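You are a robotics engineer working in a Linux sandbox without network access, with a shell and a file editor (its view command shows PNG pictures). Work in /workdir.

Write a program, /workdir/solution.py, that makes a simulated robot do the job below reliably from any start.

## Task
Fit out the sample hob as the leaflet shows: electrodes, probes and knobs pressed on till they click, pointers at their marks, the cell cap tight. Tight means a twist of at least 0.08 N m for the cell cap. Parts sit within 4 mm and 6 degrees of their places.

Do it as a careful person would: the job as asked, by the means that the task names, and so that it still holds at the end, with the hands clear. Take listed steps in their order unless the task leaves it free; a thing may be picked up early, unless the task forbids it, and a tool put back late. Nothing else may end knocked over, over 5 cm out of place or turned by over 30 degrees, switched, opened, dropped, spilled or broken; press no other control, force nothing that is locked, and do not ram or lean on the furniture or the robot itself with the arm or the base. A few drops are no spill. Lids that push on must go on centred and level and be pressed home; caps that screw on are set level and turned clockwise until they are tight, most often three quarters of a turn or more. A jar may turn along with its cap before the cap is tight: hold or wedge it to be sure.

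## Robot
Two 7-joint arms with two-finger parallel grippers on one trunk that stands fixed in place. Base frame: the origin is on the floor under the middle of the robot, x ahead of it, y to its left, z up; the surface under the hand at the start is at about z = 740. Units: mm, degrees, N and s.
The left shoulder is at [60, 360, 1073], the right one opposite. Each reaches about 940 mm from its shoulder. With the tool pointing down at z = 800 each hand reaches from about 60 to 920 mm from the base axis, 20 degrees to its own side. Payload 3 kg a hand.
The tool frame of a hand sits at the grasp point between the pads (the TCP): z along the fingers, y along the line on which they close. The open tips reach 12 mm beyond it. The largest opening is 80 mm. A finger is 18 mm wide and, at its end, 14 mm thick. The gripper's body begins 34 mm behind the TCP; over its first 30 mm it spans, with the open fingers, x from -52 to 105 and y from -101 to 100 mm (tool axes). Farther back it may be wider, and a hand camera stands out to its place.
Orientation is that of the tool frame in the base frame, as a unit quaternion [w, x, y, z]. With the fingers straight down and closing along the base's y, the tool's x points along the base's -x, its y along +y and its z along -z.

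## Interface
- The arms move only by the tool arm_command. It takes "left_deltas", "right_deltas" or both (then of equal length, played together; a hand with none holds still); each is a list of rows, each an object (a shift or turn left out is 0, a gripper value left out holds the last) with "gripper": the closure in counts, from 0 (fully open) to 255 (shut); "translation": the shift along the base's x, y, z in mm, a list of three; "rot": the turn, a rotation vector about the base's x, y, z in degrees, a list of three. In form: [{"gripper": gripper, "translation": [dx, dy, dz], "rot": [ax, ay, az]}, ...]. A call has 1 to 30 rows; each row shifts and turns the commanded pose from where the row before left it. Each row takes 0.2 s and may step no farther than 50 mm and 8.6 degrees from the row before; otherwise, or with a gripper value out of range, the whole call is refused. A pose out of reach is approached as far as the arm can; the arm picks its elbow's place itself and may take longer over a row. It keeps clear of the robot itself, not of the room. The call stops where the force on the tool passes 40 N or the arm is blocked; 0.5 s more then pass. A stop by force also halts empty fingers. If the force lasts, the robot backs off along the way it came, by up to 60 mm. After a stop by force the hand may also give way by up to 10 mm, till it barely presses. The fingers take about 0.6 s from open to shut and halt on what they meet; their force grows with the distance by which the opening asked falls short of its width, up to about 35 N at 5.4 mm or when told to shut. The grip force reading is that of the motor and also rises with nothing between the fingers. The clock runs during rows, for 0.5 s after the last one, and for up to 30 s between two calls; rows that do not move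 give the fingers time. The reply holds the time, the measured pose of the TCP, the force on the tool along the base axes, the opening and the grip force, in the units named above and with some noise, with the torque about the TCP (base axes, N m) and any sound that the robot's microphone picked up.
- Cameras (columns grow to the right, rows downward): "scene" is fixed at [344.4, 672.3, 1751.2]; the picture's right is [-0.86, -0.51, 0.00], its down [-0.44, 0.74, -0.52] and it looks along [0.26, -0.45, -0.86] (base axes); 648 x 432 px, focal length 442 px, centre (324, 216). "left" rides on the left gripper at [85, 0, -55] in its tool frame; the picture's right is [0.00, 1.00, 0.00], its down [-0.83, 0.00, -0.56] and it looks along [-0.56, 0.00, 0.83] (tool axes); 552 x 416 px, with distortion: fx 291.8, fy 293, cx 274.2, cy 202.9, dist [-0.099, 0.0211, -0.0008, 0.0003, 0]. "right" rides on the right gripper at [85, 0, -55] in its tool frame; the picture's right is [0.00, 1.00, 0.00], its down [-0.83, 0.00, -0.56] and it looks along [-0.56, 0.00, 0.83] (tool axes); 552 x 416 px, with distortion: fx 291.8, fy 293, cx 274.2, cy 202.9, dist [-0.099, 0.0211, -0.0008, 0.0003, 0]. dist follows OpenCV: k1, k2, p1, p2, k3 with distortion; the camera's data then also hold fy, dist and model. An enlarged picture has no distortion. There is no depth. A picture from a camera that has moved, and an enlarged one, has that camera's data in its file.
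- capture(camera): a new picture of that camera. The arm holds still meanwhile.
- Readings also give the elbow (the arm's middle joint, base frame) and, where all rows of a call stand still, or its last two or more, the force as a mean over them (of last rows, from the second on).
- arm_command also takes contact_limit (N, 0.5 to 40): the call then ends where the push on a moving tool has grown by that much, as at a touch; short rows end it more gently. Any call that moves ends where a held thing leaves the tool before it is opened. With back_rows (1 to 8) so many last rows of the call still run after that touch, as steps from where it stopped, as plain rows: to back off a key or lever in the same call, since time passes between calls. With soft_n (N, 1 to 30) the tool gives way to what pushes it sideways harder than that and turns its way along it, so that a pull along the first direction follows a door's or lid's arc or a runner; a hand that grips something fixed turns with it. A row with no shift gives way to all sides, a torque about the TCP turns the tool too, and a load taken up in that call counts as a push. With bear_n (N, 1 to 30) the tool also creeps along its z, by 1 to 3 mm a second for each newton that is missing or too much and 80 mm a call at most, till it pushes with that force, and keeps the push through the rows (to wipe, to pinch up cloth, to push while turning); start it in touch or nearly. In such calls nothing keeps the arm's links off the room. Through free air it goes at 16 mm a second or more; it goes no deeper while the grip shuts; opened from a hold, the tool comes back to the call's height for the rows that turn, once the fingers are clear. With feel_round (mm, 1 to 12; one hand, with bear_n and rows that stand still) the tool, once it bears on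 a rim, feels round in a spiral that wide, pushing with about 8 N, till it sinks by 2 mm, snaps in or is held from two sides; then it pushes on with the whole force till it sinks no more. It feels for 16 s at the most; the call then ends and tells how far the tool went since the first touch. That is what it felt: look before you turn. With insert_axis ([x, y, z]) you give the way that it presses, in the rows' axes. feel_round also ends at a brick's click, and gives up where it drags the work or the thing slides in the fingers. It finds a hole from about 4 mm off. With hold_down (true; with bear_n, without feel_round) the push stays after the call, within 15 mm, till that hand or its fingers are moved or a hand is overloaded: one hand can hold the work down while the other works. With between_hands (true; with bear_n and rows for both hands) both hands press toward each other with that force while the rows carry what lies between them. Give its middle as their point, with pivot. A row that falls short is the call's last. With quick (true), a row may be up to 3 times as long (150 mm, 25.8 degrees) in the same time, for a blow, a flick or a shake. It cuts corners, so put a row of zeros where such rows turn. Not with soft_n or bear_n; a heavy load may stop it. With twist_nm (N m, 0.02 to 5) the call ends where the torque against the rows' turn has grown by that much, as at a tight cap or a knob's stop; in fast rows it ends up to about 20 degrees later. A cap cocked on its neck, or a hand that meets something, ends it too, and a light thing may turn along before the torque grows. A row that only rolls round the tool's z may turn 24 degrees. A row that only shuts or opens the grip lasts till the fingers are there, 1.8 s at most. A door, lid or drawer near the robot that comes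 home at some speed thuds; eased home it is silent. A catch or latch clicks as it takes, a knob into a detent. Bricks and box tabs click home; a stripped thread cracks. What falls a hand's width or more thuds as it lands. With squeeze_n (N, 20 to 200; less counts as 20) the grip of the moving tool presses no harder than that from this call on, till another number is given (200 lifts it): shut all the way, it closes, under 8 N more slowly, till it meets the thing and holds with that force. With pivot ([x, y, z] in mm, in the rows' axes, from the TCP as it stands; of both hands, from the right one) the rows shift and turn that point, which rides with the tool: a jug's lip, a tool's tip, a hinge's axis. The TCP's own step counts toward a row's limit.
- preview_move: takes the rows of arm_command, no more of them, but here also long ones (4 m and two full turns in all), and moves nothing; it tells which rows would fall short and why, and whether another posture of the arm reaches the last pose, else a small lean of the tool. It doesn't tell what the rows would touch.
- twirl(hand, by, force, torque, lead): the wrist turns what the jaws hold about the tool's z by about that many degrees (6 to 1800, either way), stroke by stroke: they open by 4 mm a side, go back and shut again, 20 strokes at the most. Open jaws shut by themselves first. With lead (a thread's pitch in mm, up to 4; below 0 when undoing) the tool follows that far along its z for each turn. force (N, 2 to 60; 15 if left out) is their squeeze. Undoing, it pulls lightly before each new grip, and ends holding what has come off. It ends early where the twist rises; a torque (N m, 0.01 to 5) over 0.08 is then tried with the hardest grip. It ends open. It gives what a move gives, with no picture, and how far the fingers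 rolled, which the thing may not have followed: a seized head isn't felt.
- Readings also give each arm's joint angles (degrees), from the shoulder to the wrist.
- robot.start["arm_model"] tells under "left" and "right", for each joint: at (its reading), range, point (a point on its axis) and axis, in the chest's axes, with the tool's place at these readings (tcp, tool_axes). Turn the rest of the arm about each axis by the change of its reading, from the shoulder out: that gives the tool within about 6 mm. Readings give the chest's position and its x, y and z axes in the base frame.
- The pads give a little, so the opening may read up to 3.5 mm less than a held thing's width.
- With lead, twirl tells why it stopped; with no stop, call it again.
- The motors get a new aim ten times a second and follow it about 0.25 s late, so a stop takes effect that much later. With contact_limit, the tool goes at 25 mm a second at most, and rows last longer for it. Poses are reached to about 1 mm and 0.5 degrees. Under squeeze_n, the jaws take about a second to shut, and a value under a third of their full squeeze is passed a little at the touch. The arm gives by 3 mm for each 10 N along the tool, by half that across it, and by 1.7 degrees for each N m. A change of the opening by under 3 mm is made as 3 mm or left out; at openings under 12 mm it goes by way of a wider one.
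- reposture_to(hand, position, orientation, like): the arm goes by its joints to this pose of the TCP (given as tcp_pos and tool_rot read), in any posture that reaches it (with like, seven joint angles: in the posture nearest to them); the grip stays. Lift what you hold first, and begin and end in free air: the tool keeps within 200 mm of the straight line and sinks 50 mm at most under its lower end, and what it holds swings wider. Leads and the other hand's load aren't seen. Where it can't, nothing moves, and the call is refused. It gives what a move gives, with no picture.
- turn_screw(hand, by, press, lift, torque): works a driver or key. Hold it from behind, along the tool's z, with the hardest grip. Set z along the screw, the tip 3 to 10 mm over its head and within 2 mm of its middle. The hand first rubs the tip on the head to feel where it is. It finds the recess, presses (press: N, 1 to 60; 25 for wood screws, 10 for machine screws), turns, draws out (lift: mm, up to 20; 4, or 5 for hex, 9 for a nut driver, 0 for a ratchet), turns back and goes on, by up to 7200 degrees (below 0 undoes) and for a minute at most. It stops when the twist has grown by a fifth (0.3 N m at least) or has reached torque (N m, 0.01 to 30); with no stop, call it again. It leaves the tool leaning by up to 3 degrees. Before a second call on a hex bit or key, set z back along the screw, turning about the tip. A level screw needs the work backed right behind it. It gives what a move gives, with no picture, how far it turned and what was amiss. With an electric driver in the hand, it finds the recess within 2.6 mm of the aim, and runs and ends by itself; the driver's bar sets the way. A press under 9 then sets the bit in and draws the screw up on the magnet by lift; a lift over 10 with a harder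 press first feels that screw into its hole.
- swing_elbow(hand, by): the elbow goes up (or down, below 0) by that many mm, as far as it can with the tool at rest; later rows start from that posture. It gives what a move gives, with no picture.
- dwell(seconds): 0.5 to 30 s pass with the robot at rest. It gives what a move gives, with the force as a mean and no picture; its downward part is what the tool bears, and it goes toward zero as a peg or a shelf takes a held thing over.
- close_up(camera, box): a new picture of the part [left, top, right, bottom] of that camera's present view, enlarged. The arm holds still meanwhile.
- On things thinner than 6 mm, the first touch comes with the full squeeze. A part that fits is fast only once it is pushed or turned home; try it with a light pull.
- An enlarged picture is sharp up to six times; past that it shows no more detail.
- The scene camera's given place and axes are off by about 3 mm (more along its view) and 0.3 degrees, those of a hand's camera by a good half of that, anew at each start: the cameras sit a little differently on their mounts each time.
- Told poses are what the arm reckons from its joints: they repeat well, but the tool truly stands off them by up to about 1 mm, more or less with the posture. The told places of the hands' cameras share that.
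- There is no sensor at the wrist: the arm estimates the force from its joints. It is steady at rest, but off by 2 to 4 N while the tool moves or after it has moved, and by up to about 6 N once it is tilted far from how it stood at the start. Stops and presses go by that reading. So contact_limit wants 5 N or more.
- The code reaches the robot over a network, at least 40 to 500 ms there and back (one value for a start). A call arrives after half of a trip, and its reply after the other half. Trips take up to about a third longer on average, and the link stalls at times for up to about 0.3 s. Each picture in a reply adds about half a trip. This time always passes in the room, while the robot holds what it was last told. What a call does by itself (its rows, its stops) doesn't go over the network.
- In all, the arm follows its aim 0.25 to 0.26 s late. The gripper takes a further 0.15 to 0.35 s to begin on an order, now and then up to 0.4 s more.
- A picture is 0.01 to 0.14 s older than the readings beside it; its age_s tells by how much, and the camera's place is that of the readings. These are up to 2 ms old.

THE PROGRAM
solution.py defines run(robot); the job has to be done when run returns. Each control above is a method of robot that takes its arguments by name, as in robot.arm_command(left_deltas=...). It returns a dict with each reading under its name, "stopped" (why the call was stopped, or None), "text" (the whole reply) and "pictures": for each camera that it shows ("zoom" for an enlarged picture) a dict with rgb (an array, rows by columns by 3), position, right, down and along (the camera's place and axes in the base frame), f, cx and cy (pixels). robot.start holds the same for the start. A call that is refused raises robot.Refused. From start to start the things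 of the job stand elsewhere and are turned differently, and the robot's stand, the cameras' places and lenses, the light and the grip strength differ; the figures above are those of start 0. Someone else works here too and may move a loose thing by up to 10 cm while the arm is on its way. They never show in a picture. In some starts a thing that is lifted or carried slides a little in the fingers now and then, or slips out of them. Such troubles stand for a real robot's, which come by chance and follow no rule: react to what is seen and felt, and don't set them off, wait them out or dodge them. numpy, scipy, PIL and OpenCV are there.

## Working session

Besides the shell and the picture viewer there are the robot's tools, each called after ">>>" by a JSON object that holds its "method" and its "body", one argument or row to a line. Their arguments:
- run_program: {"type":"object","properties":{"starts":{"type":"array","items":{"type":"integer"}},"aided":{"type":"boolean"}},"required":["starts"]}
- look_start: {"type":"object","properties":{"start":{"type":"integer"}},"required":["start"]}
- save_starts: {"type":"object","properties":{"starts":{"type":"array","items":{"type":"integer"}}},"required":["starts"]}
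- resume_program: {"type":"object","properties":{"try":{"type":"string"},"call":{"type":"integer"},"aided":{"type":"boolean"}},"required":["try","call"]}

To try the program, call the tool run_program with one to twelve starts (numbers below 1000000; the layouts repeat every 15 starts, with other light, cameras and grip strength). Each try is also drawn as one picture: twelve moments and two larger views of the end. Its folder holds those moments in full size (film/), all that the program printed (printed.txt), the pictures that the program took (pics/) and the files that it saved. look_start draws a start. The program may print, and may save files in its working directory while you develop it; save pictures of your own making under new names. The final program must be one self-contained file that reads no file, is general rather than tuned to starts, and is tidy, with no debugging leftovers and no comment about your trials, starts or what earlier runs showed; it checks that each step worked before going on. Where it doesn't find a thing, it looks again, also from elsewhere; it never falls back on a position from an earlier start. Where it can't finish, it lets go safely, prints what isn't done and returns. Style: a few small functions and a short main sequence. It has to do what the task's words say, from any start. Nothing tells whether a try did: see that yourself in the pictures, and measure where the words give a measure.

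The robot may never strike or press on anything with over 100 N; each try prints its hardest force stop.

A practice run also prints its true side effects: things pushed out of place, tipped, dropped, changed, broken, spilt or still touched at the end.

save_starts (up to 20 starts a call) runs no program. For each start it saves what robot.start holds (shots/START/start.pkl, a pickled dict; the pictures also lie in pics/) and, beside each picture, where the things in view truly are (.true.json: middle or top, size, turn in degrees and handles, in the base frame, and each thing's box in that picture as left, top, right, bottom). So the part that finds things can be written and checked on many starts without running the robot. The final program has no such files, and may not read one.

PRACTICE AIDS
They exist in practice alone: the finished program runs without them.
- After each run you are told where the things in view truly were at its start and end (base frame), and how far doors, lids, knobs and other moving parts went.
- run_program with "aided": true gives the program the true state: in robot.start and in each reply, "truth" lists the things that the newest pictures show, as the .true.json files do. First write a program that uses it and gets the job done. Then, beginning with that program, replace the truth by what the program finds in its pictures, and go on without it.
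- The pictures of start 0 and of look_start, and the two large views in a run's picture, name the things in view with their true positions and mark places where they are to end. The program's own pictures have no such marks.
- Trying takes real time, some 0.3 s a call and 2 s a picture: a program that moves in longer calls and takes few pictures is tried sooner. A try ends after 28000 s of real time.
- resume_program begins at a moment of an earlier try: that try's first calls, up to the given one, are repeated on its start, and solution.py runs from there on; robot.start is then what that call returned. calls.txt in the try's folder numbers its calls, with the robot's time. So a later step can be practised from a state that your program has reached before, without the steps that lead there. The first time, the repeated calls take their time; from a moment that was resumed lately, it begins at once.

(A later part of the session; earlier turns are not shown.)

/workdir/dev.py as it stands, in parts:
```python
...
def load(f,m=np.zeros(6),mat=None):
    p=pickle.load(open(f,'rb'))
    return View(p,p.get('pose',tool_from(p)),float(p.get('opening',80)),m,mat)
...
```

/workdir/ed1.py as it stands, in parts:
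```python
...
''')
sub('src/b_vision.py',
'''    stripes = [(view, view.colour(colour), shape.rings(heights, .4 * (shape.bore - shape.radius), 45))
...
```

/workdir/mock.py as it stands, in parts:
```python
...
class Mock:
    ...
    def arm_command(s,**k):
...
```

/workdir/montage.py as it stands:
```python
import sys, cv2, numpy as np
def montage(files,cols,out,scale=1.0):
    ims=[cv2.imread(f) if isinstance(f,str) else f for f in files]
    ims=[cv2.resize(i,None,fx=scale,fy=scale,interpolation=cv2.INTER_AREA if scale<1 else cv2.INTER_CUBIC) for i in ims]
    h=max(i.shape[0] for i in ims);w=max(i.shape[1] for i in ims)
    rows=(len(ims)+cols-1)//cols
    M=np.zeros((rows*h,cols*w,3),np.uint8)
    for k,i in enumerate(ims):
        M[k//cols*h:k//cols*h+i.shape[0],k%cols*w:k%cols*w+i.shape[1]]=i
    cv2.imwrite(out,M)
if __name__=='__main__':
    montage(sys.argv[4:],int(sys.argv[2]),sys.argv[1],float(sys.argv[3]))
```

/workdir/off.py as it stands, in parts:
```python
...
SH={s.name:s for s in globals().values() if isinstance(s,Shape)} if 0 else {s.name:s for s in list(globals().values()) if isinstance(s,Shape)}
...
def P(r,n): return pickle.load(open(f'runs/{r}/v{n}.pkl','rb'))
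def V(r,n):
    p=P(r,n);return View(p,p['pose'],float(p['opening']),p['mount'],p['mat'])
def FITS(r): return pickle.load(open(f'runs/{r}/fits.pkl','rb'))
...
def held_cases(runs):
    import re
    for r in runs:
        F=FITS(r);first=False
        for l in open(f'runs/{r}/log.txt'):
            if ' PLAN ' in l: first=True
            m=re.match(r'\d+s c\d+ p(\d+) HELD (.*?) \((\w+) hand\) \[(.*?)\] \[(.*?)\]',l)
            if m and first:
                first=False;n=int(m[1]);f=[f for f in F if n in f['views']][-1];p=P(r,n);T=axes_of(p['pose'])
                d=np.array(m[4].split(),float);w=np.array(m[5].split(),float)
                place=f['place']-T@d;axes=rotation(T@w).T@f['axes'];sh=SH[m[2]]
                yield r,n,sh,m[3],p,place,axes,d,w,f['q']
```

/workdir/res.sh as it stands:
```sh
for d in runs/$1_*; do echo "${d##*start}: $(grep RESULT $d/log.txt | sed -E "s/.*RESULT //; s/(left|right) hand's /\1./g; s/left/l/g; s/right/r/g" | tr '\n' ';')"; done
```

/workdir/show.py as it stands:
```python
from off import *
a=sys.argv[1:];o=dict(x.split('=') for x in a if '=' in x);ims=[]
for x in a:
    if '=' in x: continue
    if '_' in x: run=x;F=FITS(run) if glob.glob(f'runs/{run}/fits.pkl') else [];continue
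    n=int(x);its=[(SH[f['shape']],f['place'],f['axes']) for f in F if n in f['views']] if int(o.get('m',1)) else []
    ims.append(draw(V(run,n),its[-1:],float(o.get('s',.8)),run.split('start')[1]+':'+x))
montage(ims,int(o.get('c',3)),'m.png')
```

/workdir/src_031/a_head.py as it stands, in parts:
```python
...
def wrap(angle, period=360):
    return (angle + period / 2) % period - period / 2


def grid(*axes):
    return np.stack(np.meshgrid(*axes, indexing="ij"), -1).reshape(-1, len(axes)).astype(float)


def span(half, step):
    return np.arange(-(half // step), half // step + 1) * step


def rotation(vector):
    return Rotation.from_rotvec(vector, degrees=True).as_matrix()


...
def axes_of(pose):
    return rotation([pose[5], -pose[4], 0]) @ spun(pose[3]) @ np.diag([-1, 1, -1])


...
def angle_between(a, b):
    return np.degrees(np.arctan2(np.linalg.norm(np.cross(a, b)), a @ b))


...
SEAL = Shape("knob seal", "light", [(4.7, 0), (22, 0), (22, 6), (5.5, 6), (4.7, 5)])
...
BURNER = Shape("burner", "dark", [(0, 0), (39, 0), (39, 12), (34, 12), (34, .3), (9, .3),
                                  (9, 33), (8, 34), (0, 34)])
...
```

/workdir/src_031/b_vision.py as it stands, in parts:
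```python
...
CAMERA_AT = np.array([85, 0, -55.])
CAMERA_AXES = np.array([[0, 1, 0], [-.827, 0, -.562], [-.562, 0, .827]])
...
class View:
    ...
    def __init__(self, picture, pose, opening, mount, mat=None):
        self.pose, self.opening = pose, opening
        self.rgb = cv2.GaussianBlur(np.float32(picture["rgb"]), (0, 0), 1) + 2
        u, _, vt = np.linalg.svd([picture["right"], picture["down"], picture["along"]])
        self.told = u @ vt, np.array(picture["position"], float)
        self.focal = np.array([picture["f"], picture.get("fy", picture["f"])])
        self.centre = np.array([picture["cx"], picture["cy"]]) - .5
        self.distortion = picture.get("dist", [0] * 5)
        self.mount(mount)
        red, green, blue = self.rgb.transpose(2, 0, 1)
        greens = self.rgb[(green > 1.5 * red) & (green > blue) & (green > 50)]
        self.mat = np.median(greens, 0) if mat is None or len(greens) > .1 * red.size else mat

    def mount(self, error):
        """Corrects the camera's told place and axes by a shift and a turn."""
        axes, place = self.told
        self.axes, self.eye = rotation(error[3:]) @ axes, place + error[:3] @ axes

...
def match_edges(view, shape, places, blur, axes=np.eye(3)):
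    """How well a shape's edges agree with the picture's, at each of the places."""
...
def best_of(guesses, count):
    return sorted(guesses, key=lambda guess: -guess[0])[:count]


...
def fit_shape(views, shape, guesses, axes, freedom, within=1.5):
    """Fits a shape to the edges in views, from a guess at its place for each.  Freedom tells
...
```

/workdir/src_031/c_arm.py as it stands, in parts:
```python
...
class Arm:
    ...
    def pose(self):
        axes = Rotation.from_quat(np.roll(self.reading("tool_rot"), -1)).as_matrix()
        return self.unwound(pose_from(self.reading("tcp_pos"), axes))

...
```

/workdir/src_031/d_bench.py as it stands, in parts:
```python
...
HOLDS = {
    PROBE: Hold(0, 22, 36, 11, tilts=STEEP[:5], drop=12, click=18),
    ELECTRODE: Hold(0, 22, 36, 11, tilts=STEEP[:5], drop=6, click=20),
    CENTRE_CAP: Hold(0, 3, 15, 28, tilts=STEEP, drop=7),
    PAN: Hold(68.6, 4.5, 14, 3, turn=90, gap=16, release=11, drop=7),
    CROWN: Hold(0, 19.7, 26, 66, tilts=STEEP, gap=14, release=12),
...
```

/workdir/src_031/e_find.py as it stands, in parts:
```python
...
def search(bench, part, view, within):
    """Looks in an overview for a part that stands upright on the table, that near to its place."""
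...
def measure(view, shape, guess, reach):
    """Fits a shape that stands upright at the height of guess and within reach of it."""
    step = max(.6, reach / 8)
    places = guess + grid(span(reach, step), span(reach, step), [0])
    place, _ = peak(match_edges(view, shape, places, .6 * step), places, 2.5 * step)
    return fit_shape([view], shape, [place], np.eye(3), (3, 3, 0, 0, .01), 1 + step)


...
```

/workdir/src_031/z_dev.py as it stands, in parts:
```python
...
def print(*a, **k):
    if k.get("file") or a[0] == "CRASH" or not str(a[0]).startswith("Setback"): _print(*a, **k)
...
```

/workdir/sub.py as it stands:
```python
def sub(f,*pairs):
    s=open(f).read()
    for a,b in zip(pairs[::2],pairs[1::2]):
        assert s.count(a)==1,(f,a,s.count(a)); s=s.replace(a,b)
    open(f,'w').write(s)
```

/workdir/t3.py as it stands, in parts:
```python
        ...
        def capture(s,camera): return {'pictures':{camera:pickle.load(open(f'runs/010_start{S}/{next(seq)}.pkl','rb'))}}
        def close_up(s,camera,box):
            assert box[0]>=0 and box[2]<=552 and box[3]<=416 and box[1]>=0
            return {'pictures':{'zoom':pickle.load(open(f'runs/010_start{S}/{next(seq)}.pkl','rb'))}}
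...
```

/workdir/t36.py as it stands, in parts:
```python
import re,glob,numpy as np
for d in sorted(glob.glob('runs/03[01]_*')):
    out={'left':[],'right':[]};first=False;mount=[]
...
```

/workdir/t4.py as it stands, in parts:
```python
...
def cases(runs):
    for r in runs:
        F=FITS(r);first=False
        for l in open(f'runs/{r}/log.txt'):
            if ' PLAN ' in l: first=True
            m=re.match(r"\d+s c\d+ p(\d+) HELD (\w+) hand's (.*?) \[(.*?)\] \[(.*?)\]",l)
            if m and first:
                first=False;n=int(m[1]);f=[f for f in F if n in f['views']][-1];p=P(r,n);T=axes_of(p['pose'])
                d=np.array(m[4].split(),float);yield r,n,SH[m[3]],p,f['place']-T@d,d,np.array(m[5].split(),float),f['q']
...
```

```bash
cd /workdir && cat > t37.py <<'EOF'
from off import *
import re
np.set_printoptions(precision=2)
for r in ('031_start84','031_start82','030_start70'):
    rows={'L':[],'R':[]}
    m0=None
    for n in range(1,90):
        try: p=P(r,n)
        except Exception: break
        T=axes_of(p['pose']);d=np.array(p['position'])-p['pose'][:3]
        u,_,vt=np.linalg.svd([p['right'],p['down'],p['along']]);A=u@vt@T
        rows['R' if p['pose'][1]<60 else 'L'].append((n,wrap(p['pose'][3]),d@T-CAMERA_AT,d-T@CAMERA_AT,Rotation.from_matrix(A@CAMERA_AXES.T).as_rotvec(True)))
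    for k,v in rows.items():
        print(r,k,'tool frame mean/std',np.mean([x[2] for x in v],0),np.std([x[2] for x in v],0),'base frame',np.mean([x[3] for x in v],0),np.std([x[3] for x in v],0),'rot',np.mean([x[4] for x in v],0),np.std([x[4] for x in v],0))
    if r.endswith('84'):
        for x in rows['R'][::3]: print('    ',x[0],round(x[1]),x[2],x[3])
EOF
python t37.py
```

```text
031_start84 L tool frame mean/std [ 0.31  0.   -0.37] [0.19 0.2  0.2 ] base frame [0.22 0.14 0.44] [0.15 0.17 0.18] rot [ 0.06  0.02 -0.02] [0.05 0.06 0.06]
031_start84 R tool frame mean/std [ 0.9   0.45 -0.2 ] [0.56 1.67 0.2 ] base frame [ 0.61 -1.92  0.3 ] [0.16 0.15 0.12] rot [ 0.03 -0.   -0.05] [0.07 0.04 0.04]
     1 -180 [0.85 2.26 0.2 ] [ 0.82 -2.26  0.32]
     6 24 [ 0.19 -1.72 -0.41] [ 0.43 -1.69  0.35]
     22 -180 [0.8  2.06 0.02] [ 0.77 -2.06  0.25]
     25 165 [ 1.1   1.63 -0.39] [ 0.64 -1.86  0.38]
     28 165 [1.12 1.56 0.1 ] [ 0.65 -1.79  0.28]
     43 165 [1.13 1.9  0.17] [ 0.61 -2.13  0.13]
     46 170 [0.83 1.6  0.02] [ 0.51 -1.72  0.22]
     49 135 [ 2.1   0.98 -0.09] [ 0.78 -2.18  0.1 ]
     62 47 [ 0.87 -1.63 -0.33] [ 0.6  -1.75  0.33]
     86 45 [ 1.08 -1.48 -0.31] [ 0.29 -1.81  0.3 ]
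     89 45 [ 0.88 -1.72 -0.13] [ 0.59 -1.85  0.12]
031_start82 L tool frame mean/std [-0.06  0.06 -0.44] [0.34 0.24 0.2 ] base frame [-0.13 -0.09  0.44] [0.21 0.33 0.22] rot [0.05 0.04 0.05] [0.05 0.05 0.05]
031_start82 R tool frame mean/std [-0.62 -0.35 -0.36] [0.66 1.7  0.26] base frame [-0.5   1.89  0.31] [0.17 0.2  0.19] rot [ 0.05 -0.02  0.  ] [0.06 0.07 0.05]
030_start70 L tool frame mean/std [-0.   -0.06 -0.39] [0.21 0.17 0.24] base frame [-0.14  0.01  0.39] [0.2  0.16 0.22] rot [-0.05  0.01  0.07] [0.06 0.07 0.06]
030_start70 R tool frame mean/std [-0.57 -0.21 -0.37] [0.55 1.58 0.25] base frame [-0.4   1.72  0.35] [0.17 0.21 0.23] rot [ 0.04 -0.01  0.08] [0.08 0.07 0.06]
```

```bash
cd /workdir && cat > t38.py <<'EOF'
from off import *
np.set_printoptions(precision=2)
R={'left':[],'right':[]}
for d in sorted(glob.glob('shots/*/start.pkl')):
    s=pickle.load(open(d,'rb'))
    for side in R:
        T=Rotation.from_quat(np.roll(s[side+'_tool_rot'],-1)).as_matrix();p=s['pictures'][side]
        R[side].append(np.array(p['position'])-s[side+'_tcp_pos']-T@CAMERA_AT)
for k,v in R.items(): print(k,len(v),np.mean(v,0),np.std(v,0),np.abs(v).max(0))
EOF
python t38.py; cp solution.py sol_031.py; cat > solution.py <<'EOF'
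import numpy as np
def run(robot):
    r = robot.arm_command(right_deltas=[{"translation": [0, 0, -40]}] * 2 + [{}] * 2)
    print(r["right_tcp_pos"], r["right_tool_rot"], robot.start["right_tcp_pos"], robot.start["pictures"]["right"]["position"])
    for c in (robot.capture(camera="right"), robot.close_up(camera="right", box=[100, 100, 400, 300])):
        print([k for k in c if k != "truth"], c.get("right_tcp_pos"), [p["position"] for p in c["pictures"].values()], c["text"][:150])
EOF
```

```text
left 30 [-0.16  0.04  0.3 ] [0.25 0.22 0.2 ] [0.7  0.47 0.7 ]
right 30 [ 0.13 -0.22  0.24] [1.11 1.07 0.15] [1.9 1.9 0.6]
```

>>> {"method": "run_program", "body": {
  "starts": [84],
  "aided": true
}}

```text
start 84: the program ran to its end; ended at 2 s after 3 calls; force stops 0; side effects: none; picture: runs/032_start84/film.png
truly, at the start (base frame, mm): drip pan middle [621.0, 454.0, 747.0], turned -95.0 degrees; burner crown middle [861.0, 562.0, 753.0], turned -89.0 degrees; flame ring middle [694.0, 610.0, 746.0], turned -84.0 degrees; centre cap middle [568.0, 275.0, 748.0], turned -86.0 degrees; pan support middle [831.0, 424.0, 769.0], turned -90.0 degrees; knob seal middle [577.0, 581.0, 743.0], turned -89.0 degrees; drip pan middle [634.0, -248.0, 747.0], turned -77.0 degrees; burner crown middle [842.0, -408.0, 753.0], turned -64.0 degrees; flame ring middle [701.0, -419.0, 746.0], turned -79.0 degrees; centre cap middle [610.0, -59.0, 748.0], turned -71.0 degrees; pan support middle [861.0, -241.0, 769.0], turned -87.0 degrees; knob seal middle [595.0, -371.0, 743.0], turned -90.0 degrees; igniter cell middle [588.0, 100.0, 769.0], turned -90.0 degrees; burner electrode middle [588.0, 195.0, 767.0], turned -90.0 degrees; flame probe middle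 [588.0, 150.0, 767.0], turned -90.0 degrees; pointer knob middle [607.0, 332.0, 751.0], turned -87.0 degrees
truly, at the end (base frame, mm): drip pan middle [621.0, 454.0, 747.0], turned -95.0 degrees; burner crown middle [861.0, 562.0, 753.0], turned -89.0 degrees; flame ring middle [694.0, 610.0, 746.0], turned -84.0 degrees; centre cap middle [568.0, 275.0, 748.0], turned -86.0 degrees; pan support middle [831.0, 424.0, 769.0], turned -90.0 degrees; knob seal middle [577.0, 581.0, 743.0], turned -89.0 degrees; drip pan middle [634.0, -248.0, 747.0], turned -77.0 degrees; burner crown middle [842.0, -408.0, 753.0], turned -64.0 degrees; flame ring middle [701.0, -419.0, 746.0], turned -79.0 degrees; centre cap middle [610.0, -59.0, 748.0], turned -71.0 degrees; pan support middle [861.0, -241.0, 769.0], turned -87.0 degrees; knob seal middle [595.0, -371.0, 743.0], turned -90.0 degrees; igniter cell middle [588.0, 100.0, 769.0], turned -90.0 degrees; burner electrode middle [588.0, 195.0, 767.0], turned -90.0 degrees; flame probe middle [588.0, 150.0, 767.0], turned -90.0 degrees; pointer knob middle [607.0, 332.0, 751.0], turned -87.0 degrees
[547.1, -107.3, 992.8] [-0.001, 0.001, 1.0, -0.001] [546.7, -107.5, 1072.6] [ 462.2 -109.4 1128. ]
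['stopped', 'text', 'taken', 'pictures'] None [array([ 462.5, -109.3, 1048.2])] taken
['stopped', 'text', '1.77 times; it has an f, cx and cy of its own', 'pictures'] None [array([ 462.5, -109.3, 1048.3])] 1.77 times; it has an f, cx and cy of its own
```

```bash
cd /workdir && cp sol_031.py solution.py && python - <<'EOF'
from sub import sub
sub('src/b_vision.py','''self.told = u @ vt, np.array(picture["position"], float)''','''self.told = u @ vt, pose[:3] + axes_of(pose) @ CAMERA_AT''')
EOF
cat > t39.py <<'EOF'
from off import *
import re
np.set_printoptions(precision=1)
def mounts(r):
    out={}
    for f in FITS(r):
        if f['shape']=='burner' and len(f['views'])==3:
            views=[V(r,n) for n in f['views']]
            for v in views: v.mount(np.zeros(6))
            g=[measure(v,BURNER,f['place'],12).place for v in views]
            fit=fit_shape(views,BURNER,g,np.eye(3),(5,5,0,0,0,1.5,1.5,2,.15,.15,.15))
            out['left' if f['place'][1]>100 else 'right']=fit
    return out
def one(r):
    M=mounts(r);rows=[];F=FITS(r);first=False
    for l in open(f'runs/{r}/log.txt'):
        if ' PLAN ' in l: first=True
        m=re.match(r"\d+s c\d+ p(\d+) HELD (\w+) hand's (.*?) \[(.*?)\] \[(.*?)\]",l)
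        if not(m and first): continue
        first=False;n=int(m[1]);f=[f for f in F if n in f['views']][-1];v=V(r,n);v.mount(M[m[2]].mount);sh=SH[m[3]];T=axes_of(v.pose)
        if sh is SEAL: continue
        d=np.array(m[4].split(),float);w=np.array(m[5].split(),float)
        place=f['place']-T@d;axes=rotation(T@w).T@f['axes']
        skew=np.array(P(r,n)['position'])-v.told[1]
        loc=(place-v.pose[:3]-skew*[1,1,0])@T
        if not HOLDS[sh].radius: loc[1]=0
        place=v.pose[:3]+T@loc
        pads,slides,guesses=v.pose[:3]+8*T[:,2],grid(span(8,1),[0],span(8,1))@T.T,[]
        for swing in span(24,2 if sh.radius>40 else 4):
            turn=rotation(swing*T[:,1]);places,ax=pads+turn@(place-pads)+slides,turn@axes
            s=match_edges(v,sh,places,.7,ax)*(1-np.hypot(np.linalg.norm(slides,axis=1)/50,swing/150))
            guesses.append((s.max(),places[s.argmax()],ax))
        fits=[fit_shape([v],sh,[p],a,(1.5,1.5,1.5,2,.01),2) for _,p,a in best_of(guesses,1)+[(0,place,axes)]]
        rows.append((r[9:],n,m[2],sh.name,round(float(f['q']),2),[(round(float(x.quality),2),(x.place-place)@T,round(angle_between(x.axes[:,2],axes[:,2]),1)) for x in fits]))
    return rows
from multiprocessing import Pool
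with Pool(2) as p: R=sum(p.map(one,[d[5:] for d in sorted(glob.glob('runs/03[01]_*'))],1),[])
pickle.dump(R,open('t39.pkl','wb'))
for side in ('left','right'):
    for name in sorted({r[3] for r in R}):
        X=[r for r in R if r[2]==side and r[3]==name]
        if X: print(side,name,len(X),'old q',sorted(r[4] for r in X)[:3],'new',sorted(r[5][0][0] for r in X)[:3],'with prior',sorted(max(r[5][0][0],r[5][1][0]) for r in X)[:3],'y sd',round(np.std([r[5][0][1][1] for r in X]),2))
for r in R:
    if abs(r[5][0][0]-r[5][1][0])>.1 and r[5][1][0]>r[5][0][0]: print(*r[:5],*[f'{q} {d} {a}' for q,d,a in r[5]])
EOF
time timeout 570 python t39.py
```

```text
left cell cap 22 old q [0.59, 0.63, 0.66] new [0.61, 0.61, 0.63] with prior [0.62, 0.63, 0.68] y sd 0.28
left centre cap 23 old q [0.03, 0.06, 0.15] new [0.02, 0.04, 0.2] with prior [0.04, 0.08, 0.2] y sd 0.33
left crown 22 old q [0.82, 0.83, 0.84] new [0.82, 0.83, 0.83] with prior [0.82, 0.83, 0.83] y sd 0.19
left drip pan 23 old q [0.75, 0.76, 0.76] new [0.74, 0.75, 0.75] with prior [0.74, 0.75, 0.75] y sd 0.5
left flame ring 22 old q [0.81, 0.82, 0.84] new [0.82, 0.82, 0.84] with prior [0.82, 0.82, 0.84] y sd 0.71
left knob 25 old q [0.17, 0.19, 0.37] new [0.12, 0.16, 0.36] with prior [0.12, 0.16, 0.36] y sd 0.25
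left pan support 26 old q [0.4, 0.42, 0.77] new [0.39, 0.43, 0.77] with prior [0.43, 0.44, 0.77] y sd 0.38
right centre cap 24 old q [0.49, 0.52, 0.53] new [0.03, 0.77, 0.8] with prior [0.07, 0.77, 0.8] y sd 0.25
right crown 23 old q [0.51, 0.54, 0.56] new [0.79, 0.82, 0.82] with prior [0.79, 0.83, 0.83] y sd 0.28
right drip pan 24 old q [0.71, 0.72, 0.73] new [0.71, 0.72, 0.72] with prior [0.72, 0.72, 0.72] y sd 0.67
right flame ring 22 old q [0.84, 0.84, 0.84] new [0.83, 0.84, 0.84] with prior [0.83, 0.84, 0.84] y sd 0.97
right knob 27 old q [0.07, 0.39, 0.41] new [0.08, 0.85, 0.86] with prior [0.08, 0.85, 0.86] y sd 0.23
right pan support 23 old q [0.49, 0.7, 0.7] new [0.53, 0.69, 0.7] with prior [0.7, 0.7, 0.71] y sd 0.97
82 67 right pan support 0.49 0.53 [-0.1  1.2 -0.6] 0.8 0.72 [ 1.2  1.9 -2.2] 0.1
real	1m20.317s
user	2m32.224s
sys	0m3.137s
```

```bash
cd /workdir && grep -n "CAMERA_AT" src/b_vision.py | head -3; python - <<'EOF'
import pickle
R=pickle.load(open('t39.pkl','rb'))
for r in R:
    if r[5][0][0]<.6: print(*r[:5],r[5][0][0])
EOF
sq() { sed -E "s/(left|right) hand's //g; s/  +/ /g; s/\[ /[/g; s/ \]/]/g; s/^[0-9]+s //" | cut -c1-118; }; for s in 84 87; do grep "left hand's knob seal" runs/031_start$s/log.txt | sq | head -9; echo; done; grep "left hand's knob" runs/031_start80/log.txt | grep -v seal | sq | head -14
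```

```text
5:CAMERA_AT = np.array([85, 0, -55.])
17:        self.told = u @ vt, pose[:3] + axes_of(pose) @ CAMERA_AT
65 87 left knob 0.19 0.16
66 33 left centre cap 0.24 0.2
67 33 left centre cap 0.43 0.42
67 61 left pan support 0.42 0.43
67 69 left pan support 0.4 0.39
67 97 left knob 0.53 0.53
71 88 left knob 0.38 0.36
73 88 left knob 0.17 0.12
77 35 right centre cap 0.53 0.03
77 54 left centre cap 0.03 0.02
81 33 left centre cap 0.15 0.22
81 86 right knob 0.07 0.08
82 43 left centre cap 0.37 0.36
82 67 right pan support 0.49 0.53
82 121 left knob 0.5 0.52
85 54 left centre cap 0.06 0.04
86 91 left knob 0.37 0.37
c315 p73 LOC knob seal [-1.4 0.2 0.] 0.86
c315 p73 PLAN knob seal [576.9 580.2 740.] 0.0 [576.9 580.2 753.3 -135. 0. 0.] 58 left
c319 p74 HELD knob seal [-0.2 -0.2 -0.3] [-0.1 -0.7 0.] 0.72 open 39.3 27.6
c322 p75 HELD knob seal [-0.1 0.1 -0.1] [0.1 -0.3 0.] 0.72 open 39.3 27.8
c324 p75 DOWN knob seal 20.27 entry 21.0 [0.3 -0.3 20.3 0.1 -0.1 0.3] [-1.3 -0.1 1.4]
c326 p76 HELD knob seal [0. 0. 0.] [0. 0.1 0.] 0.73 open 39.3 27.4
c328 p76 DOWN knob seal 20.16 entry 21.0 [-0.2 0.7 20.2 0.1 0.1 -0.2] [0.3 -0.2 2.6]
c330 p77 HELD knob seal [0. 0. 0.] [0.1 -0. 0.] 0.71 open 39.3 27.3
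c332 p77 DOWN knob seal 21.54 entry 21.0 [0.4 -0.1 21.5 -0. -0. 0.4] [-0.5 0.3 0.4]

c305 p70 LOC knob seal [0.2 -0.1 0.] 0.85
c305 p70 PLAN knob seal [570.5 559.9 740.] 0.01 [570.5 559.9 753.3 -135. 0. 0.] 58 left
c309 p71 HELD knob seal [-0.3 -0.4 -0.4] [0.7 -0.2 0.] 0.79 open 39.3 23.0
c312 p72 HELD knob seal [0.1 0.2 0.1] [0.1 -0.3 -0.] 0.82 open 39.3 23.0
c314 p72 DOWN knob seal 18.69 entry 21.0 [-0.6 -0.3 18.7 -0. 0.3 -0.2] [-0.4 0. 0.3]
c316 p73 HELD knob seal [0. -0.3 0.1] [0. 0.1 0.] 0.82 open 39.3 23.3
c318 p73 DOWN knob seal 19.93 entry 21.0 [-0.1 -0.7 19.9 -0. 0.2 0.3] [-1.5 0.1 0.]
c320 p74 HELD knob seal [-0.1 0.1 -0.2] [-0.1 -0.1 -0.] 0.83 open 39.3 22.9
c322 p74 DOWN knob seal 21.49 entry 21.0 [0.4 0.3 21.5 -0. 0.1 0.2] [0. -0.1 -0.9]

c367 p87 LOC knob [0.7 -2.4 0.] 0.69
c367 p87 PLAN knob [610.9 304.9 739.9] 0.34 [610.9 304.9 757.4 -189.4 0. 0.] 48 left
c370 p87 SETBACK knob the fingers didn't close on the knob
c382 p90 EXAM knob [610.9 304.9 751.4] [620.9 295.9 767.8] 4.59 0.0
c388 p93 EXAM knob [595. 394.9 757.4] [595.2 394.5 739.9] 0.14 0.89
c390 p94 LOC knob [-0.1 -0.1 -0.] 0.86
c390 p94 PLAN knob [595.1 394.4 739.9] 0.14 [595.1 394.4 757.4 -82.2 0. 0.] 48 left
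c394 p95 HELD knob [-0.1 0.3 -0.3] [0.1 -0.2 -0.] 0.95 open 34.6 31.3
c397 p96 HELD knob [0.1 -0.2 0.1] [-0. -0.2 -0.] 0.95 open 34.6 31.1
c397 p96 SETBACK knob the knob doesn't go in
c399 p96 ASIDE knob [600. 420. 739.9] 0.2 -> 0 0.0 [599.9 420. 756.9 -75.1 0. 0.3]
c408 p97 LOC knob [-0.2 -0.7 -0.] 0.87
c408 p97 PLAN knob [599.8 419.3 739.9] 0.0 [599.8 419.3 757.4 -74.9 0. 0.] 48 left
c412 p98 HELD knob [-0.3 -0.1 -0.4] [0.2 -0.2 -0.] 0.95 open 34.6 30.4
```

```bash
cd /workdir && python show.py 031_start77 54 031_start85 54 031_start81 86 030_start73 88 031_start84 75 031_start87 72 c=3 s=.8; sq() { sed -E "s/(left|right) hand's //g; s/  +/ /g; s/\[ /[/g; s/ \]/]/g; s/^[0-9]+s //" | cut -c1-100; }; for s in 84 87; do grep "left hand's knob seal" runs/031_start$s/log.txt | grep "DOWN\|PLAN\|SEAT" | sq | tail -7; grep "FIT shaft" runs/031_start$s/log.txt | tail -1 | sq; done
```

```text
c336 p78 DOWN knob seal 19.03 entry 21.0 [-0.2 0.1 19. -0.1 0.2 0.2] [-1.5 -0.1 0.3]
c340 p79 DOWN knob seal 20.99 entry 21.0 [-0.4 0.3 21. 0.1 0.2 0.3] [-0.3 1. 3.]
c344 p80 DOWN knob seal 18.86 entry 21.0 [-0.3 -0.7 18.9 -0.1 0.2 0.] [-0.3 -2.1 1.]
c355 p81 PLAN knob seal [590.2 580.2 739.7] 0.01 [590.2 580.2 753. -135. 0. 0.] 58 left
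c364 p83 DOWN knob seal 19.57 entry 21.0 [-0.2 -0.4 19.6 -0. -0. 0.2] [-1.5 0. 0.4]
c368 p84 DOWN knob seal 0.41 entry 21.0 [-0.9 -1. 0.4 -0. -0. 0.] [-0.6 -1.6 1.3]
c372 p85 SEAT knob seal [-0.4 -0.4 -0.] 0.76 [-0.4 -0.4 0.1] 0.42 0.77 0
c29 p11 FIT shaft [685.7 175. 797.7] [0.0, 0.0, 0.0, 0.0, 0.0, 0.0] 0.84
c322 p74 DOWN knob seal 21.49 entry 21.0 [0.4 0.3 21.5 -0. 0.1 0.2] [0. -0.1 -0.9]
c326 p75 DOWN knob seal 20.13 entry 21.0 [0.6 -0.7 20.1 0. -0.2 0.2] [-1.4 0. 0.4]
c330 p76 DOWN knob seal 20.41 entry 21.0 [-0.6 -0.6 20.4 0.1 0.2 -0.1] [-0.4 -0.1 1.3]
c334 p77 DOWN knob seal 18.21 entry 21.0 [0.1 -0.7 18.2 0.1 0.2 -0.1] [-0.4 -0.4 0.5]
c345 p78 PLAN knob seal [590.7 560.2 739.4] 0.0 [590.7 560.2 752.7 -135. 0. 0.] 58 left
c354 p80 DOWN knob seal 0.74 entry 21.0 [-0.5 -0.5 0.7 -0. 0.2 0.4] [-2. -0.2 0.7]
c358 p81 SEAT knob seal [-0.5 0.2 -0.] 0.76 [-0.4 0.4 0.4] 0.15 0.78 0
c29 p11 FIT shaft [685.6 175.8 797.4] [0.0, 0.0, 0.0, 0.0, 0.0, 0.0] 0.83
```

View /workdir/m.png

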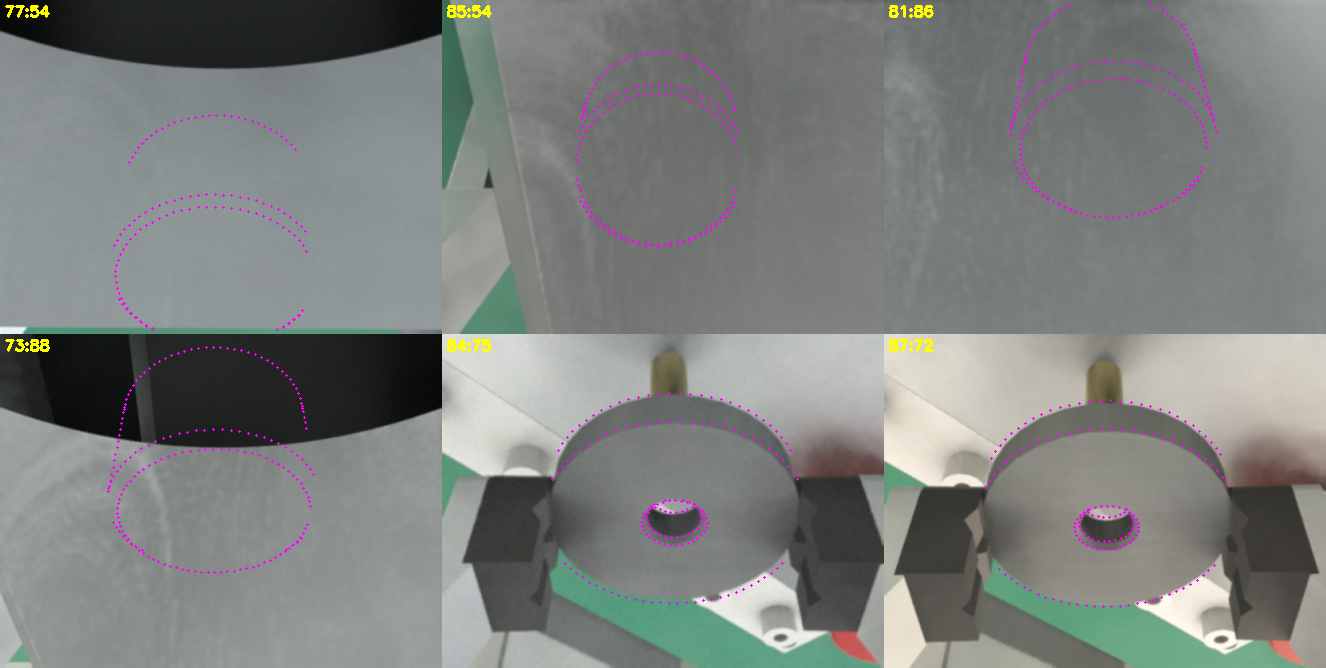

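```bash
cd /workdir && cat > t40.py <<'EOF'
import re,glob,sys,numpy as np,collections
C=collections.defaultdict(list);seal=[]
for d in sorted(sum([glob.glob(f'runs/{a}_*') for a in sys.argv[1:]],[])):
    n=collections.Counter();z=collections.defaultdict(list);op={}
    for l in open(d+'/log.txt'):
        m=re.search(r"DOWN (\w+) hand's (.*?) (-?\d+\.\d+) entry (\S+)",l)
        if m: n[m[2],m[1]]+=1;z[m[2],m[1]].append(round(float(m[3])))
        m=re.search(r"HELD (\w+) hand's knob seal .* open (\S+) (\S+)",l)
        if m: op[m[1]]=m[2]+'/'+str(round(float(m[3])))
    for k,v in n.items(): C[k].append(v)
    seal.append(d[14:]+' '+' '.join(f"{s[0]} {op.get(s)} {z['knob seal',s]}" for s in ('left','right')))
for k in sorted(C): print(*k,sorted(collections.Counter(C[k]).items()))
print(*[s for s in seal if ',' in s],sep='\n');print('ok:',*[s for s in seal if ',' not in s][:8],sep='\n')
EOF
python t40.py 030 031
```

```text
cell left [(1, 1), (2, 22), (5, 1)]
cell cap left [(1, 20), (3, 2)]
centre cap left [(1, 22)]
centre cap right [(1, 22), (6, 1)]
crown left [(1, 22)]
crown right [(1, 22)]
drip pan left [(1, 23)]
drip pan right [(1, 23)]
electrode left [(1, 23), (8, 1)]
electrode right [(1, 23)]
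flame probe left [(1, 24)]
flame probe right [(1, 20), (3, 1), (9, 2)]
flame ring left [(1, 22)]
flame ring right [(1, 22)]
knob left [(1, 12), (2, 6), (4, 4)]
knob right [(1, 17), (2, 4), (25, 1)]
knob seal left [(1, 16), (2, 3), (4, 1), (7, 1), (8, 1)]
knob seal right [(1, 20), (2, 1), (3, 1)]
pan support left [(1, 21), (3, 1)]
pan support right [(1, 22)]
68 l 38.6/10 [19, 20, 20, 1] r 39.8/18 [1]
69 l 42.8/35 [18, 8] r 40.0/22 [1]
70 l 40.3/18 [19, 15] r 40.3/18 [1]
81 l 38.1/14 [1] r 39.7/22 [18, 1]
84 l 39.3/28 [20, 20, 22, 19, 21, 19, 20, 0] r 39.0/28 [1]
86 l 38.6/9 [19, 0] r 38.6/10 [20, 21, 2]
87 l 39.3/23 [19, 20, 21, 20, 20, 18, 1] r 39.3/24 [1]
ok:
64 l 39.1/18 [0] r 39.8/21 [0]
65 l 38.5/10 [0] r 40.3/16 [1]
66 l 38.4/13 [0] r 38.4/12 [0]
67 l 40.4/17 [0] r 38.5/11 [0]
71 l 38.4/12 [1] r 38.5/11 [12]
72 l None [] r None []
73 l 38.6/11 [2] r 40.5/18 [1]
74 l None [] r None []
```

```bash
cd /workdir && grep -H "DOWN left hand's knob [0-9]" runs/031_*/log.txt | sed -E "s/runs.031_start//; s/.log.txt:[0-9]+s//; s/ p[0-9]+ DOWN left hand's knob//; s/entry 14.0//; s/  +/ /g; s/\[ /[/g" | cut -c1-60 | head -30; sed -n 322,326p runs/031_start84/calls.txt | cut -c1-120; cat > solution.py <<'EOF'
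import numpy as np
def run(robot):
    a = np.array(robot.start["left_tcp_pos"]); print(a, robot.start["left_opening"], robot.start["time_s"])
    r = robot.arm_command(left_deltas=[{}] * 2, bear_n=12, feel_round=3, insert_axis=[0, 0, -1])
    print(np.round(r["left_tcp_pos"] - a, 1), r["left_opening"], r["time_s"], r["left_wrist_force"], (r["stopped"] or "")[:260], "snap" in r["text"])
    robot.capture(camera="left")
EOF
```

```text
76 c361 11.43 [0.2 -0.3 11.4 -0. -0.1 0. ] [1. 2.1 -1.7]
76 c365 1.51 [0.3 0. 1.5 -0.1 -0.1 0. ] [0.3 0.5 -0.4]
77 c439 1.49 [-0.3 0.3 1.5 -0.1 -0. -0. ] [3.1 1.8 -0.9]
78 c364 2.0 [0.4 -0.6 2. 0. -0.2 0.1] [-0.3 -1.1 0. ]
79 c373 2.48 [0.7 -0. 2.5 -0.2 -0.1 0.2] [-3.4 -0.8 0.5]
80 c417 1.38 [0. -0.3 1.4 -0.2 0. -0. ] [0.4 0.8 -0.2]
81 c383 6.43 [-0.5 -0.5 6.4 -0.2 -0.2 0.3] [-2.2 -2.1 -1.9]
82 c619 1.6 [-0.1 -0.3 1.6 0. 0. 0.1] [1.2 -1.3 2.6]
83 c376 12.03 [0.6 0.1 12. -0.2 -0. -0.1] [-1.6 -1.7 -1. ]
83 c380 1.96 [0.2 -0.6 2. -0.2 0.2 0.3] [0. -0.2 -0.3]
84 c416 13.11 [-0.3 0. 13.1 -0.3 0.5 -0.4] [0.7 0.5 1.8]
84 c420 12.15 [-0.4 -0.4 12.1 -0.3 -0.1 0. ] [-2. -1.1 0.5]
84 c424 14.29 [0.2 -0.1 14.3 0.2 0. 0. ] [-1.9 -0.2 2.8]
84 c428 1.51 [-0.3 0.4 1.5 0.2 -0. 0. ] [-2.8 0.7 0.2]
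85 c501 1.46 [-0.5 -0.7 1.5 -0. -0.3 -0. ] [-1. -1.1 0.6]
86 c387 1.61 [0.1 -0.1 1.6 0.2 -0.1 -0.2] [1. -2.8 1.4]
87 c402 12.36 [-0.5 -0.8 12.4 0.2 0. 0.1] [-1.3 -0.8 -0.3]
87 c406 12.06 [-0.5 -0.6 12.1 -0.1 -0.3 -0. ] [-1.5 -0.2 -0.
87 c410 14.21 [0.1 0.2 14.2 -0.1 0.1 -0.3] [-0.5 -1.4 0.4]
87 c414 2.04 [0.4 -0.1 2. 0.1 -0.3 -0.1] [-0.9 0.3 1.6]
322 592.9 s close_up
323 593.8 s arm_command
324 595.7 s arm_command
325 597.5 s arm_command
326 597.5 s close_up
```

>>> {"method": "resume_program", "body": {
  "try": "031_start84",
  "call": 324,
  "aided": true
}}

```text
start 84: the program ran to its end; ended at 600 s after 2 calls; force stops 0; side effects: hob seal0 is still touched; picture: runs/033_start84/film.png
truly, at the start (base frame, mm): drip pan middle [621.0, 454.0, 747.0], turned -95.0 degrees; burner crown middle [861.0, 562.0, 753.0], turned -89.0 degrees; flame ring middle [694.0, 610.0, 746.0], turned -84.0 degrees; centre cap middle [568.0, 275.0, 748.0], turned -86.0 degrees; pan support middle [831.0, 424.0, 769.0], turned -90.0 degrees; knob seal middle [577.0, 581.0, 743.0], turned -89.0 degrees; drip pan middle [634.0, -248.0, 747.0], turned -77.0 degrees; burner crown middle [842.0, -408.0, 753.0], turned -64.0 degrees; flame ring middle [701.0, -419.0, 746.0], turned -79.0 degrees; centre cap middle [610.0, -59.0, 748.0], turned -71.0 degrees; pan support middle [861.0, -241.0, 769.0], turned -87.0 degrees; knob seal middle [595.0, -371.0, 743.0], turned -90.0 degrees; igniter cell middle [588.0, 100.0, 769.0], turned -90.0 degrees; burner electrode middle [588.0, 195.0, 767.0], turned -90.0 degrees; flame probe middle [588.0, 150.0, 767.0], turned -90.0 degrees; pointer knob middle [607.0, 332.0, 751.0], turned -87.0 degrees
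truly, at the end (base frame, mm): drip pan middle [811.0, 222.0, 805.0], turned -95.0 degrees; burner crown middle [811.0, 222.0, 816.0], turned -89.0 degrees; flame ring middle [811.0, 223.0, 828.0], turned -85.0 degrees; centre cap middle [811.0, 222.0, 828.0], turned -86.0 degrees; pan support middle [811.0, 222.0, 827.0], turned -90.0 degrees; knob seal middle [686.0, 176.0, 801.0], turned -89.0 degrees; drip pan middle [810.0, -22.0, 805.0], turned -94.0 degrees; burner crown middle [811.0, -22.0, 816.0], turned -59.0 degrees; flame ring middle [810.0, -23.0, 828.0], turned -110.0 degrees; centre cap middle [810.0, -22.0, 828.0], turned -71.0 degrees; pan support middle [810.0, -23.0, 827.0], turned -90.0 degrees; knob seal middle [595.0, -371.0, 743.0], turned -90.0 degrees; burner electrode middle [832.0, 222.0, 822.0], turned -90.0 degrees; pointer knob middle [607.0, 332.0, 751.0], turned -87.0 degrees; burner electrode middle [832.0, -22.0, 822.0], turned -85.0 degrees; flame probe middle [789.0, -22.0, 822.0], turned 87.0 degrees
[686.  174.8 831. ] 39.3 595.7
[ -0.9   0.2 -19.7] 42.6 600.0 [-0.9, 0.2, 1.7] stopped in row 2 (left hand): it sank and bears again, or is held from two sides; the commanded pose is now the measured one False
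```

>>> {"method": "resume_program", "body": {
  "try": "031_start84",
  "call": 424,
  "aided": true
}}

```text
start 84: the program ran to its end; ended at 732 s after 2 calls; force stops 0; side effects: hob knob0 is still touched; picture: runs/034_start84/film.png
truly, at the start (base frame, mm): drip pan middle [621.0, 454.0, 747.0], turned -95.0 degrees; burner crown middle [861.0, 562.0, 753.0], turned -89.0 degrees; flame ring middle [694.0, 610.0, 746.0], turned -84.0 degrees; centre cap middle [568.0, 275.0, 748.0], turned -86.0 degrees; pan support middle [831.0, 424.0, 769.0], turned -90.0 degrees; knob seal middle [577.0, 581.0, 743.0], turned -89.0 degrees; drip pan middle [634.0, -248.0, 747.0], turned -77.0 degrees; burner crown middle [842.0, -408.0, 753.0], turned -64.0 degrees; flame ring middle [701.0, -419.0, 746.0], turned -79.0 degrees; centre cap middle [610.0, -59.0, 748.0], turned -71.0 degrees; pan support middle [861.0, -241.0, 769.0], turned -87.0 degrees; knob seal middle [595.0, -371.0, 743.0], turned -90.0 degrees; igniter cell middle [588.0, 100.0, 769.0], turned -90.0 degrees; burner electrode middle [588.0, 195.0, 767.0], turned -90.0 degrees; flame probe middle [588.0, 150.0, 767.0], turned -90.0 degrees; pointer knob middle [607.0, 332.0, 751.0], turned -87.0 degrees
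truly, at the end (base frame, mm): drip pan middle [811.0, 222.0, 805.0], turned -95.0 degrees; burner crown middle [811.0, 222.0, 816.0], turned -89.0 degrees; flame ring middle [811.0, 223.0, 828.0], turned -85.0 degrees; centre cap middle [811.0, 222.0, 828.0], turned -86.0 degrees; pan support middle [811.0, 222.0, 827.0], turned -90.0 degrees; knob seal middle [686.0, 175.0, 801.0], turned -90.0 degrees; drip pan middle [810.0, -22.0, 805.0], turned -94.0 degrees; burner crown middle [811.0, -22.0, 816.0], turned -59.0 degrees; flame ring middle [810.0, -23.0, 828.0], turned -110.0 degrees; centre cap middle [810.0, -22.0, 828.0], turned -71.0 degrees; pan support middle [810.0, -23.0, 827.0], turned -90.0 degrees; knob seal middle [684.0, 25.0, 801.0], turned -91.0 degrees; burner electrode middle [832.0, 222.0, 822.0], turned -90.0 degrees; pointer knob middle [685.0, 175.0, 818.0], turned -90.0 degrees; burner electrode middle [832.0, -22.0, 822.0], turned -85.0 degrees; flame probe middle [789.0, -22.0, 822.0], turned 87.0 degrees
[687.4 174.6 836.5] 35.1 728.2
[ -2.9  -0.1 -12.6] 35.1 732.2 [-0.7, -1.1, 1.5] stopped in row 2 (left hand): it sank and bears again, or is held from two sides; the commanded pose is now the measured one False
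```

```bash
cd /workdir && grep -h "PRESS\|FIT shaft" runs/031_start8[3457]/log.txt runs/031_start76/log.txt | sed -E "s/^[0-9]+s c[0-9]+ p[0-9]+ //; s/  +/ /g; s/\[ /[/g" | grep "\[68.\.. 17" | cut -c1-48
```

```text
FIT shaft [685.1 175.4 798. ] [0.0, 0.0, 0.0, 0.
PRESS [685.1 174.8 822.9 -153.9 0.2 0.1] [-1.3 -
FIT shaft [685.7 175. 797.7] [0.0, 0.0, 0.0, 0.0
PRESS [684.5 174.9 822.7 -180.1 -0.2 -0.1] [-6. 
FIT shaft [685.2 175. 798.3] [0.0, 0.0, 0.0, 0.0
PRESS [685.2 174.5 822.7 -149.5 -0.1 -0.6] [-5.1
FIT shaft [685.6 175.8 797.4] [0.0, 0.0, 0.0, 0.
PRESS [684.8 175.2 822.2 -164.3 0.6 0.1] [-1.1 0
PRESS [684.8 174.8 822. -150.8 1.1 0.4] [0.2 0.4
```

```bash
cd /workdir && cat > t41.py <<'EOF'
import re,glob,sys,numpy as np,collections
C=collections.defaultdict(list)
for d in sorted(sum([glob.glob(f'runs/{a}_*') for a in sys.argv[1:]],[])):
    first=False
    for l in open(d+'/log.txt'):
        if ' PLAN ' in l: first=True
        m=re.search(r"HELD (\w+) hand's (.*?) \[(.*?)\] \[(.*?)\] (\S+)",l)
        if m:
            if not first: C[m[2],m[1]].append(float(m[5]))
            first=False
for k in sorted(C): print(*k,len(C[k]),sorted(C[k])[:6],np.median(C[k]))
EOF
python t41.py 030 031
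```

```text
cell cap left 26 [0.5, 0.55, 0.57, 0.67, 0.69, 0.7] 0.75
centre cap left 22 [0.74, 0.81, 0.87, 0.89, 0.89, 0.9] 0.93
centre cap right 29 [0.22, 0.27, 0.31, 0.31, 0.32, 0.33] 0.84
crown left 22 [0.74, 0.74, 0.74, 0.74, 0.76, 0.78] 0.795
crown right 22 [0.49, 0.5, 0.75, 0.76, 0.77, 0.79] 0.81
drip pan left 23 [0.5, 0.52, 0.57, 0.58, 0.59, 0.59] 0.62
drip pan right 23 [0.57, 0.61, 0.62, 0.64, 0.64, 0.65] 0.68
flame ring left 22 [0.83, 0.85, 0.86, 0.87, 0.88, 0.88] 0.89
flame ring right 22 [0.85, 0.86, 0.86, 0.86, 0.86, 0.87] 0.89
knob left 41 [0.89, 0.89, 0.9, 0.9, 0.9, 0.91] 0.94
knob right 50 [0.25, 0.38, 0.38, 0.38, 0.38, 0.39] 0.6799999999999999
knob seal left 41 [0.63, 0.71, 0.72, 0.72, 0.72, 0.73] 0.82
knob seal right 25 [0.61, 0.71, 0.72, 0.73, 0.73, 0.76] 0.8
pan support left 24 [0.63, 0.63, 0.64, 0.64, 0.65, 0.67] 0.8049999999999999
pan support right 23 [0.61, 0.65, 0.65, 0.68, 0.69, 0.7] 0.72
```

```bash
cd /workdir && python show.py 031_start82 18 19 031_start85 21 22 c=4 s=.6; sq() { sed -E "s/(left|right) hand's //g; s/  +/ /g; s/\[ /[/g; s/ \]/]/g; s/^[0-9]+s //" | cut -c1-110; }; awk '/right hand.s flame probe/{p=1} p' runs/031_start82/log.txt | head -34 | sq
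```

```text
c78 p18 LOC flame probe [0.8 1.3 -0.] 0.69
c78 p18 PLAN flame probe [587.2 51.9 746.] 9.34 [587.9 51.9 781.9 -0. -10. 0.] 23 right
c86 p18 DOWN flame probe 8.7 entry 10 [0.3 0.1 8.7 -0. 0.1 0.1] [-0.2 -0.6 0.2]
c87 p18 PRESS [788.5 -19.6 844.7 179.7 9.9 -0.3] [-0.2 -0.9 1.4] False
c88 p18 FELT [-2.1 4.2 -9.8 -0.1 0.1 0.1] [-0.1 -1.4 0.7] or is held from two side
c89 p18 PRESS [787. -15. 834.3 179.7 10.6 -0.1] [0. -0.6 0.6] False
c90 p18 FELT [3.2 2.7 -4.7 0.1 -0.5 0.7] [0.2 -0.5 1.7] or is held from two side
c91 p18 PRESS [790.5 -11.9 829.5 179.5 10.3 0.6] [-1.2 -1.5 2.7] False
c92 p18 FELT [-3.3 -1.9 0.2 -0.7 0.7 0.3] [1.1 0. 0.2] or is held from two side
c95 p18 DOWN flame probe -3.9 entry 10 [-0.7 0.5 -3.9 -0.2 0. 0.1] [-0.3 -2.2 -0.2]
c96 p18 PRESS [787.7 -19.5 832.4 179.4 9.8 0.1] [-0.1 -2.2 0.] False
c97 p18 FELT [3.5 9.4 -4.7 -1.8 -0.5 -0.6] [-0.6 -2.4 1.3] or is held from two side
c100 p18 DOWN flame probe -5.1 entry 10 [0.1 0.2 -5.1 0.2 -0.1 -0.1] [-0.8 -0.5 -0.1]
c101 p18 PRESS [788.6 -20.1 831.4 179.9 9.6 -0.1] [-1. -0.5 0.6] False
c102 p18 FELT [1.8 2.1 -0.1 0.5 -0. 0.3] [-1.8 -1. 0.1] or is held from two side
c103 p18 PRESS [790.3 -17.8 831.3 180.3 9.9 0.1] [-1.9 -1.5 2.9] False
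c104 p18 FELT [-4.2 -2.5 0. -0.6 0.9 0.3] [-0.6 -1.2 0.6] or is held from two side
c105 p18 PRESS [788.6 -20.7 830.3 179.7 11. 0.7] [1. -2.2 0.2] False
c106 p18 FELT [1.4 -8.5 -0.7 0.8 -0.1 0.3] [-0.3 -1.6 1.1] or is held from two side
c109 p18 DOWN flame probe 0.8 entry 10 [-0.1 -0.3 0.8 -0. 0.1 -0.3] [-0.4 -1. 0.8]
c110 p18 PRESS [788.7 -20.4 835.8 179.7 10.3 -0.1] [0. -1.1 1.] False
c111 p18 FELT [2.4 0.8 -1.9 -0.6 -0.2 -0.6] [-0.8 -2. 1.6] or is held from two side
c112 p18 PRESS [791.1 -19.6 833.9 179.1 10.2 -0.9] [-0.4 -2.6 2.7] False
c113 p18 FELT [-1.2 -2.1 0.4 -0.7 0.9 0.5] [1.4 -1.2 0.3] or is held from two side
c114 p18 PRESS [791.5 -22.4 827.5 178.4 11.6 -0.3] [2.8 -0.9 1.7] False
c115 p18 FELT [0.5 0.1 -0.1 0. -2. -0.7] [-2.3 -2.9 9.6] 
c118 p18 DOWN flame probe -1.7 entry 10 [-0.4 -0.1 -1.7 0.2 -0.1 0.4] [-1.5 -1.4 -0.6]
c119 p18 PRESS [790.5 -21.9 831.7 179.8 10.1 0.6] [-1.7 -1.7 -0.6] False
c120 p18 FELT [-2.9 -4. -6.8 1.5 -1.7 -0.1] [-0.7 -0.9 1.7] or is held from two side
c121 p18 PRESS [789.3 -25.5 823.4 181.4 8.5 0.4] [0.2 -0.8 1.9] False
c122 p18 FELT [1. 2.9 -1.3 0.6 -1. -0.5] [-0.7 -1.4 2.2] or is held from two side
c123 p18 PRESS [790.3 -22.6 822.1 182. 7.6 -0.1] [-1.9 -2.5 3.6] False
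c124 p18 FELT [0. 0.1 -0.1 -0.2 -0.1 0.1] [0.2 -0.7 2.1] or is held from two side
c127 p18 DOWN flame probe -10.3 entry 10 [-0.7 -0.5 -10.3 0.2 0. -0.2] [-0.4 -1.5 -0.3]
```

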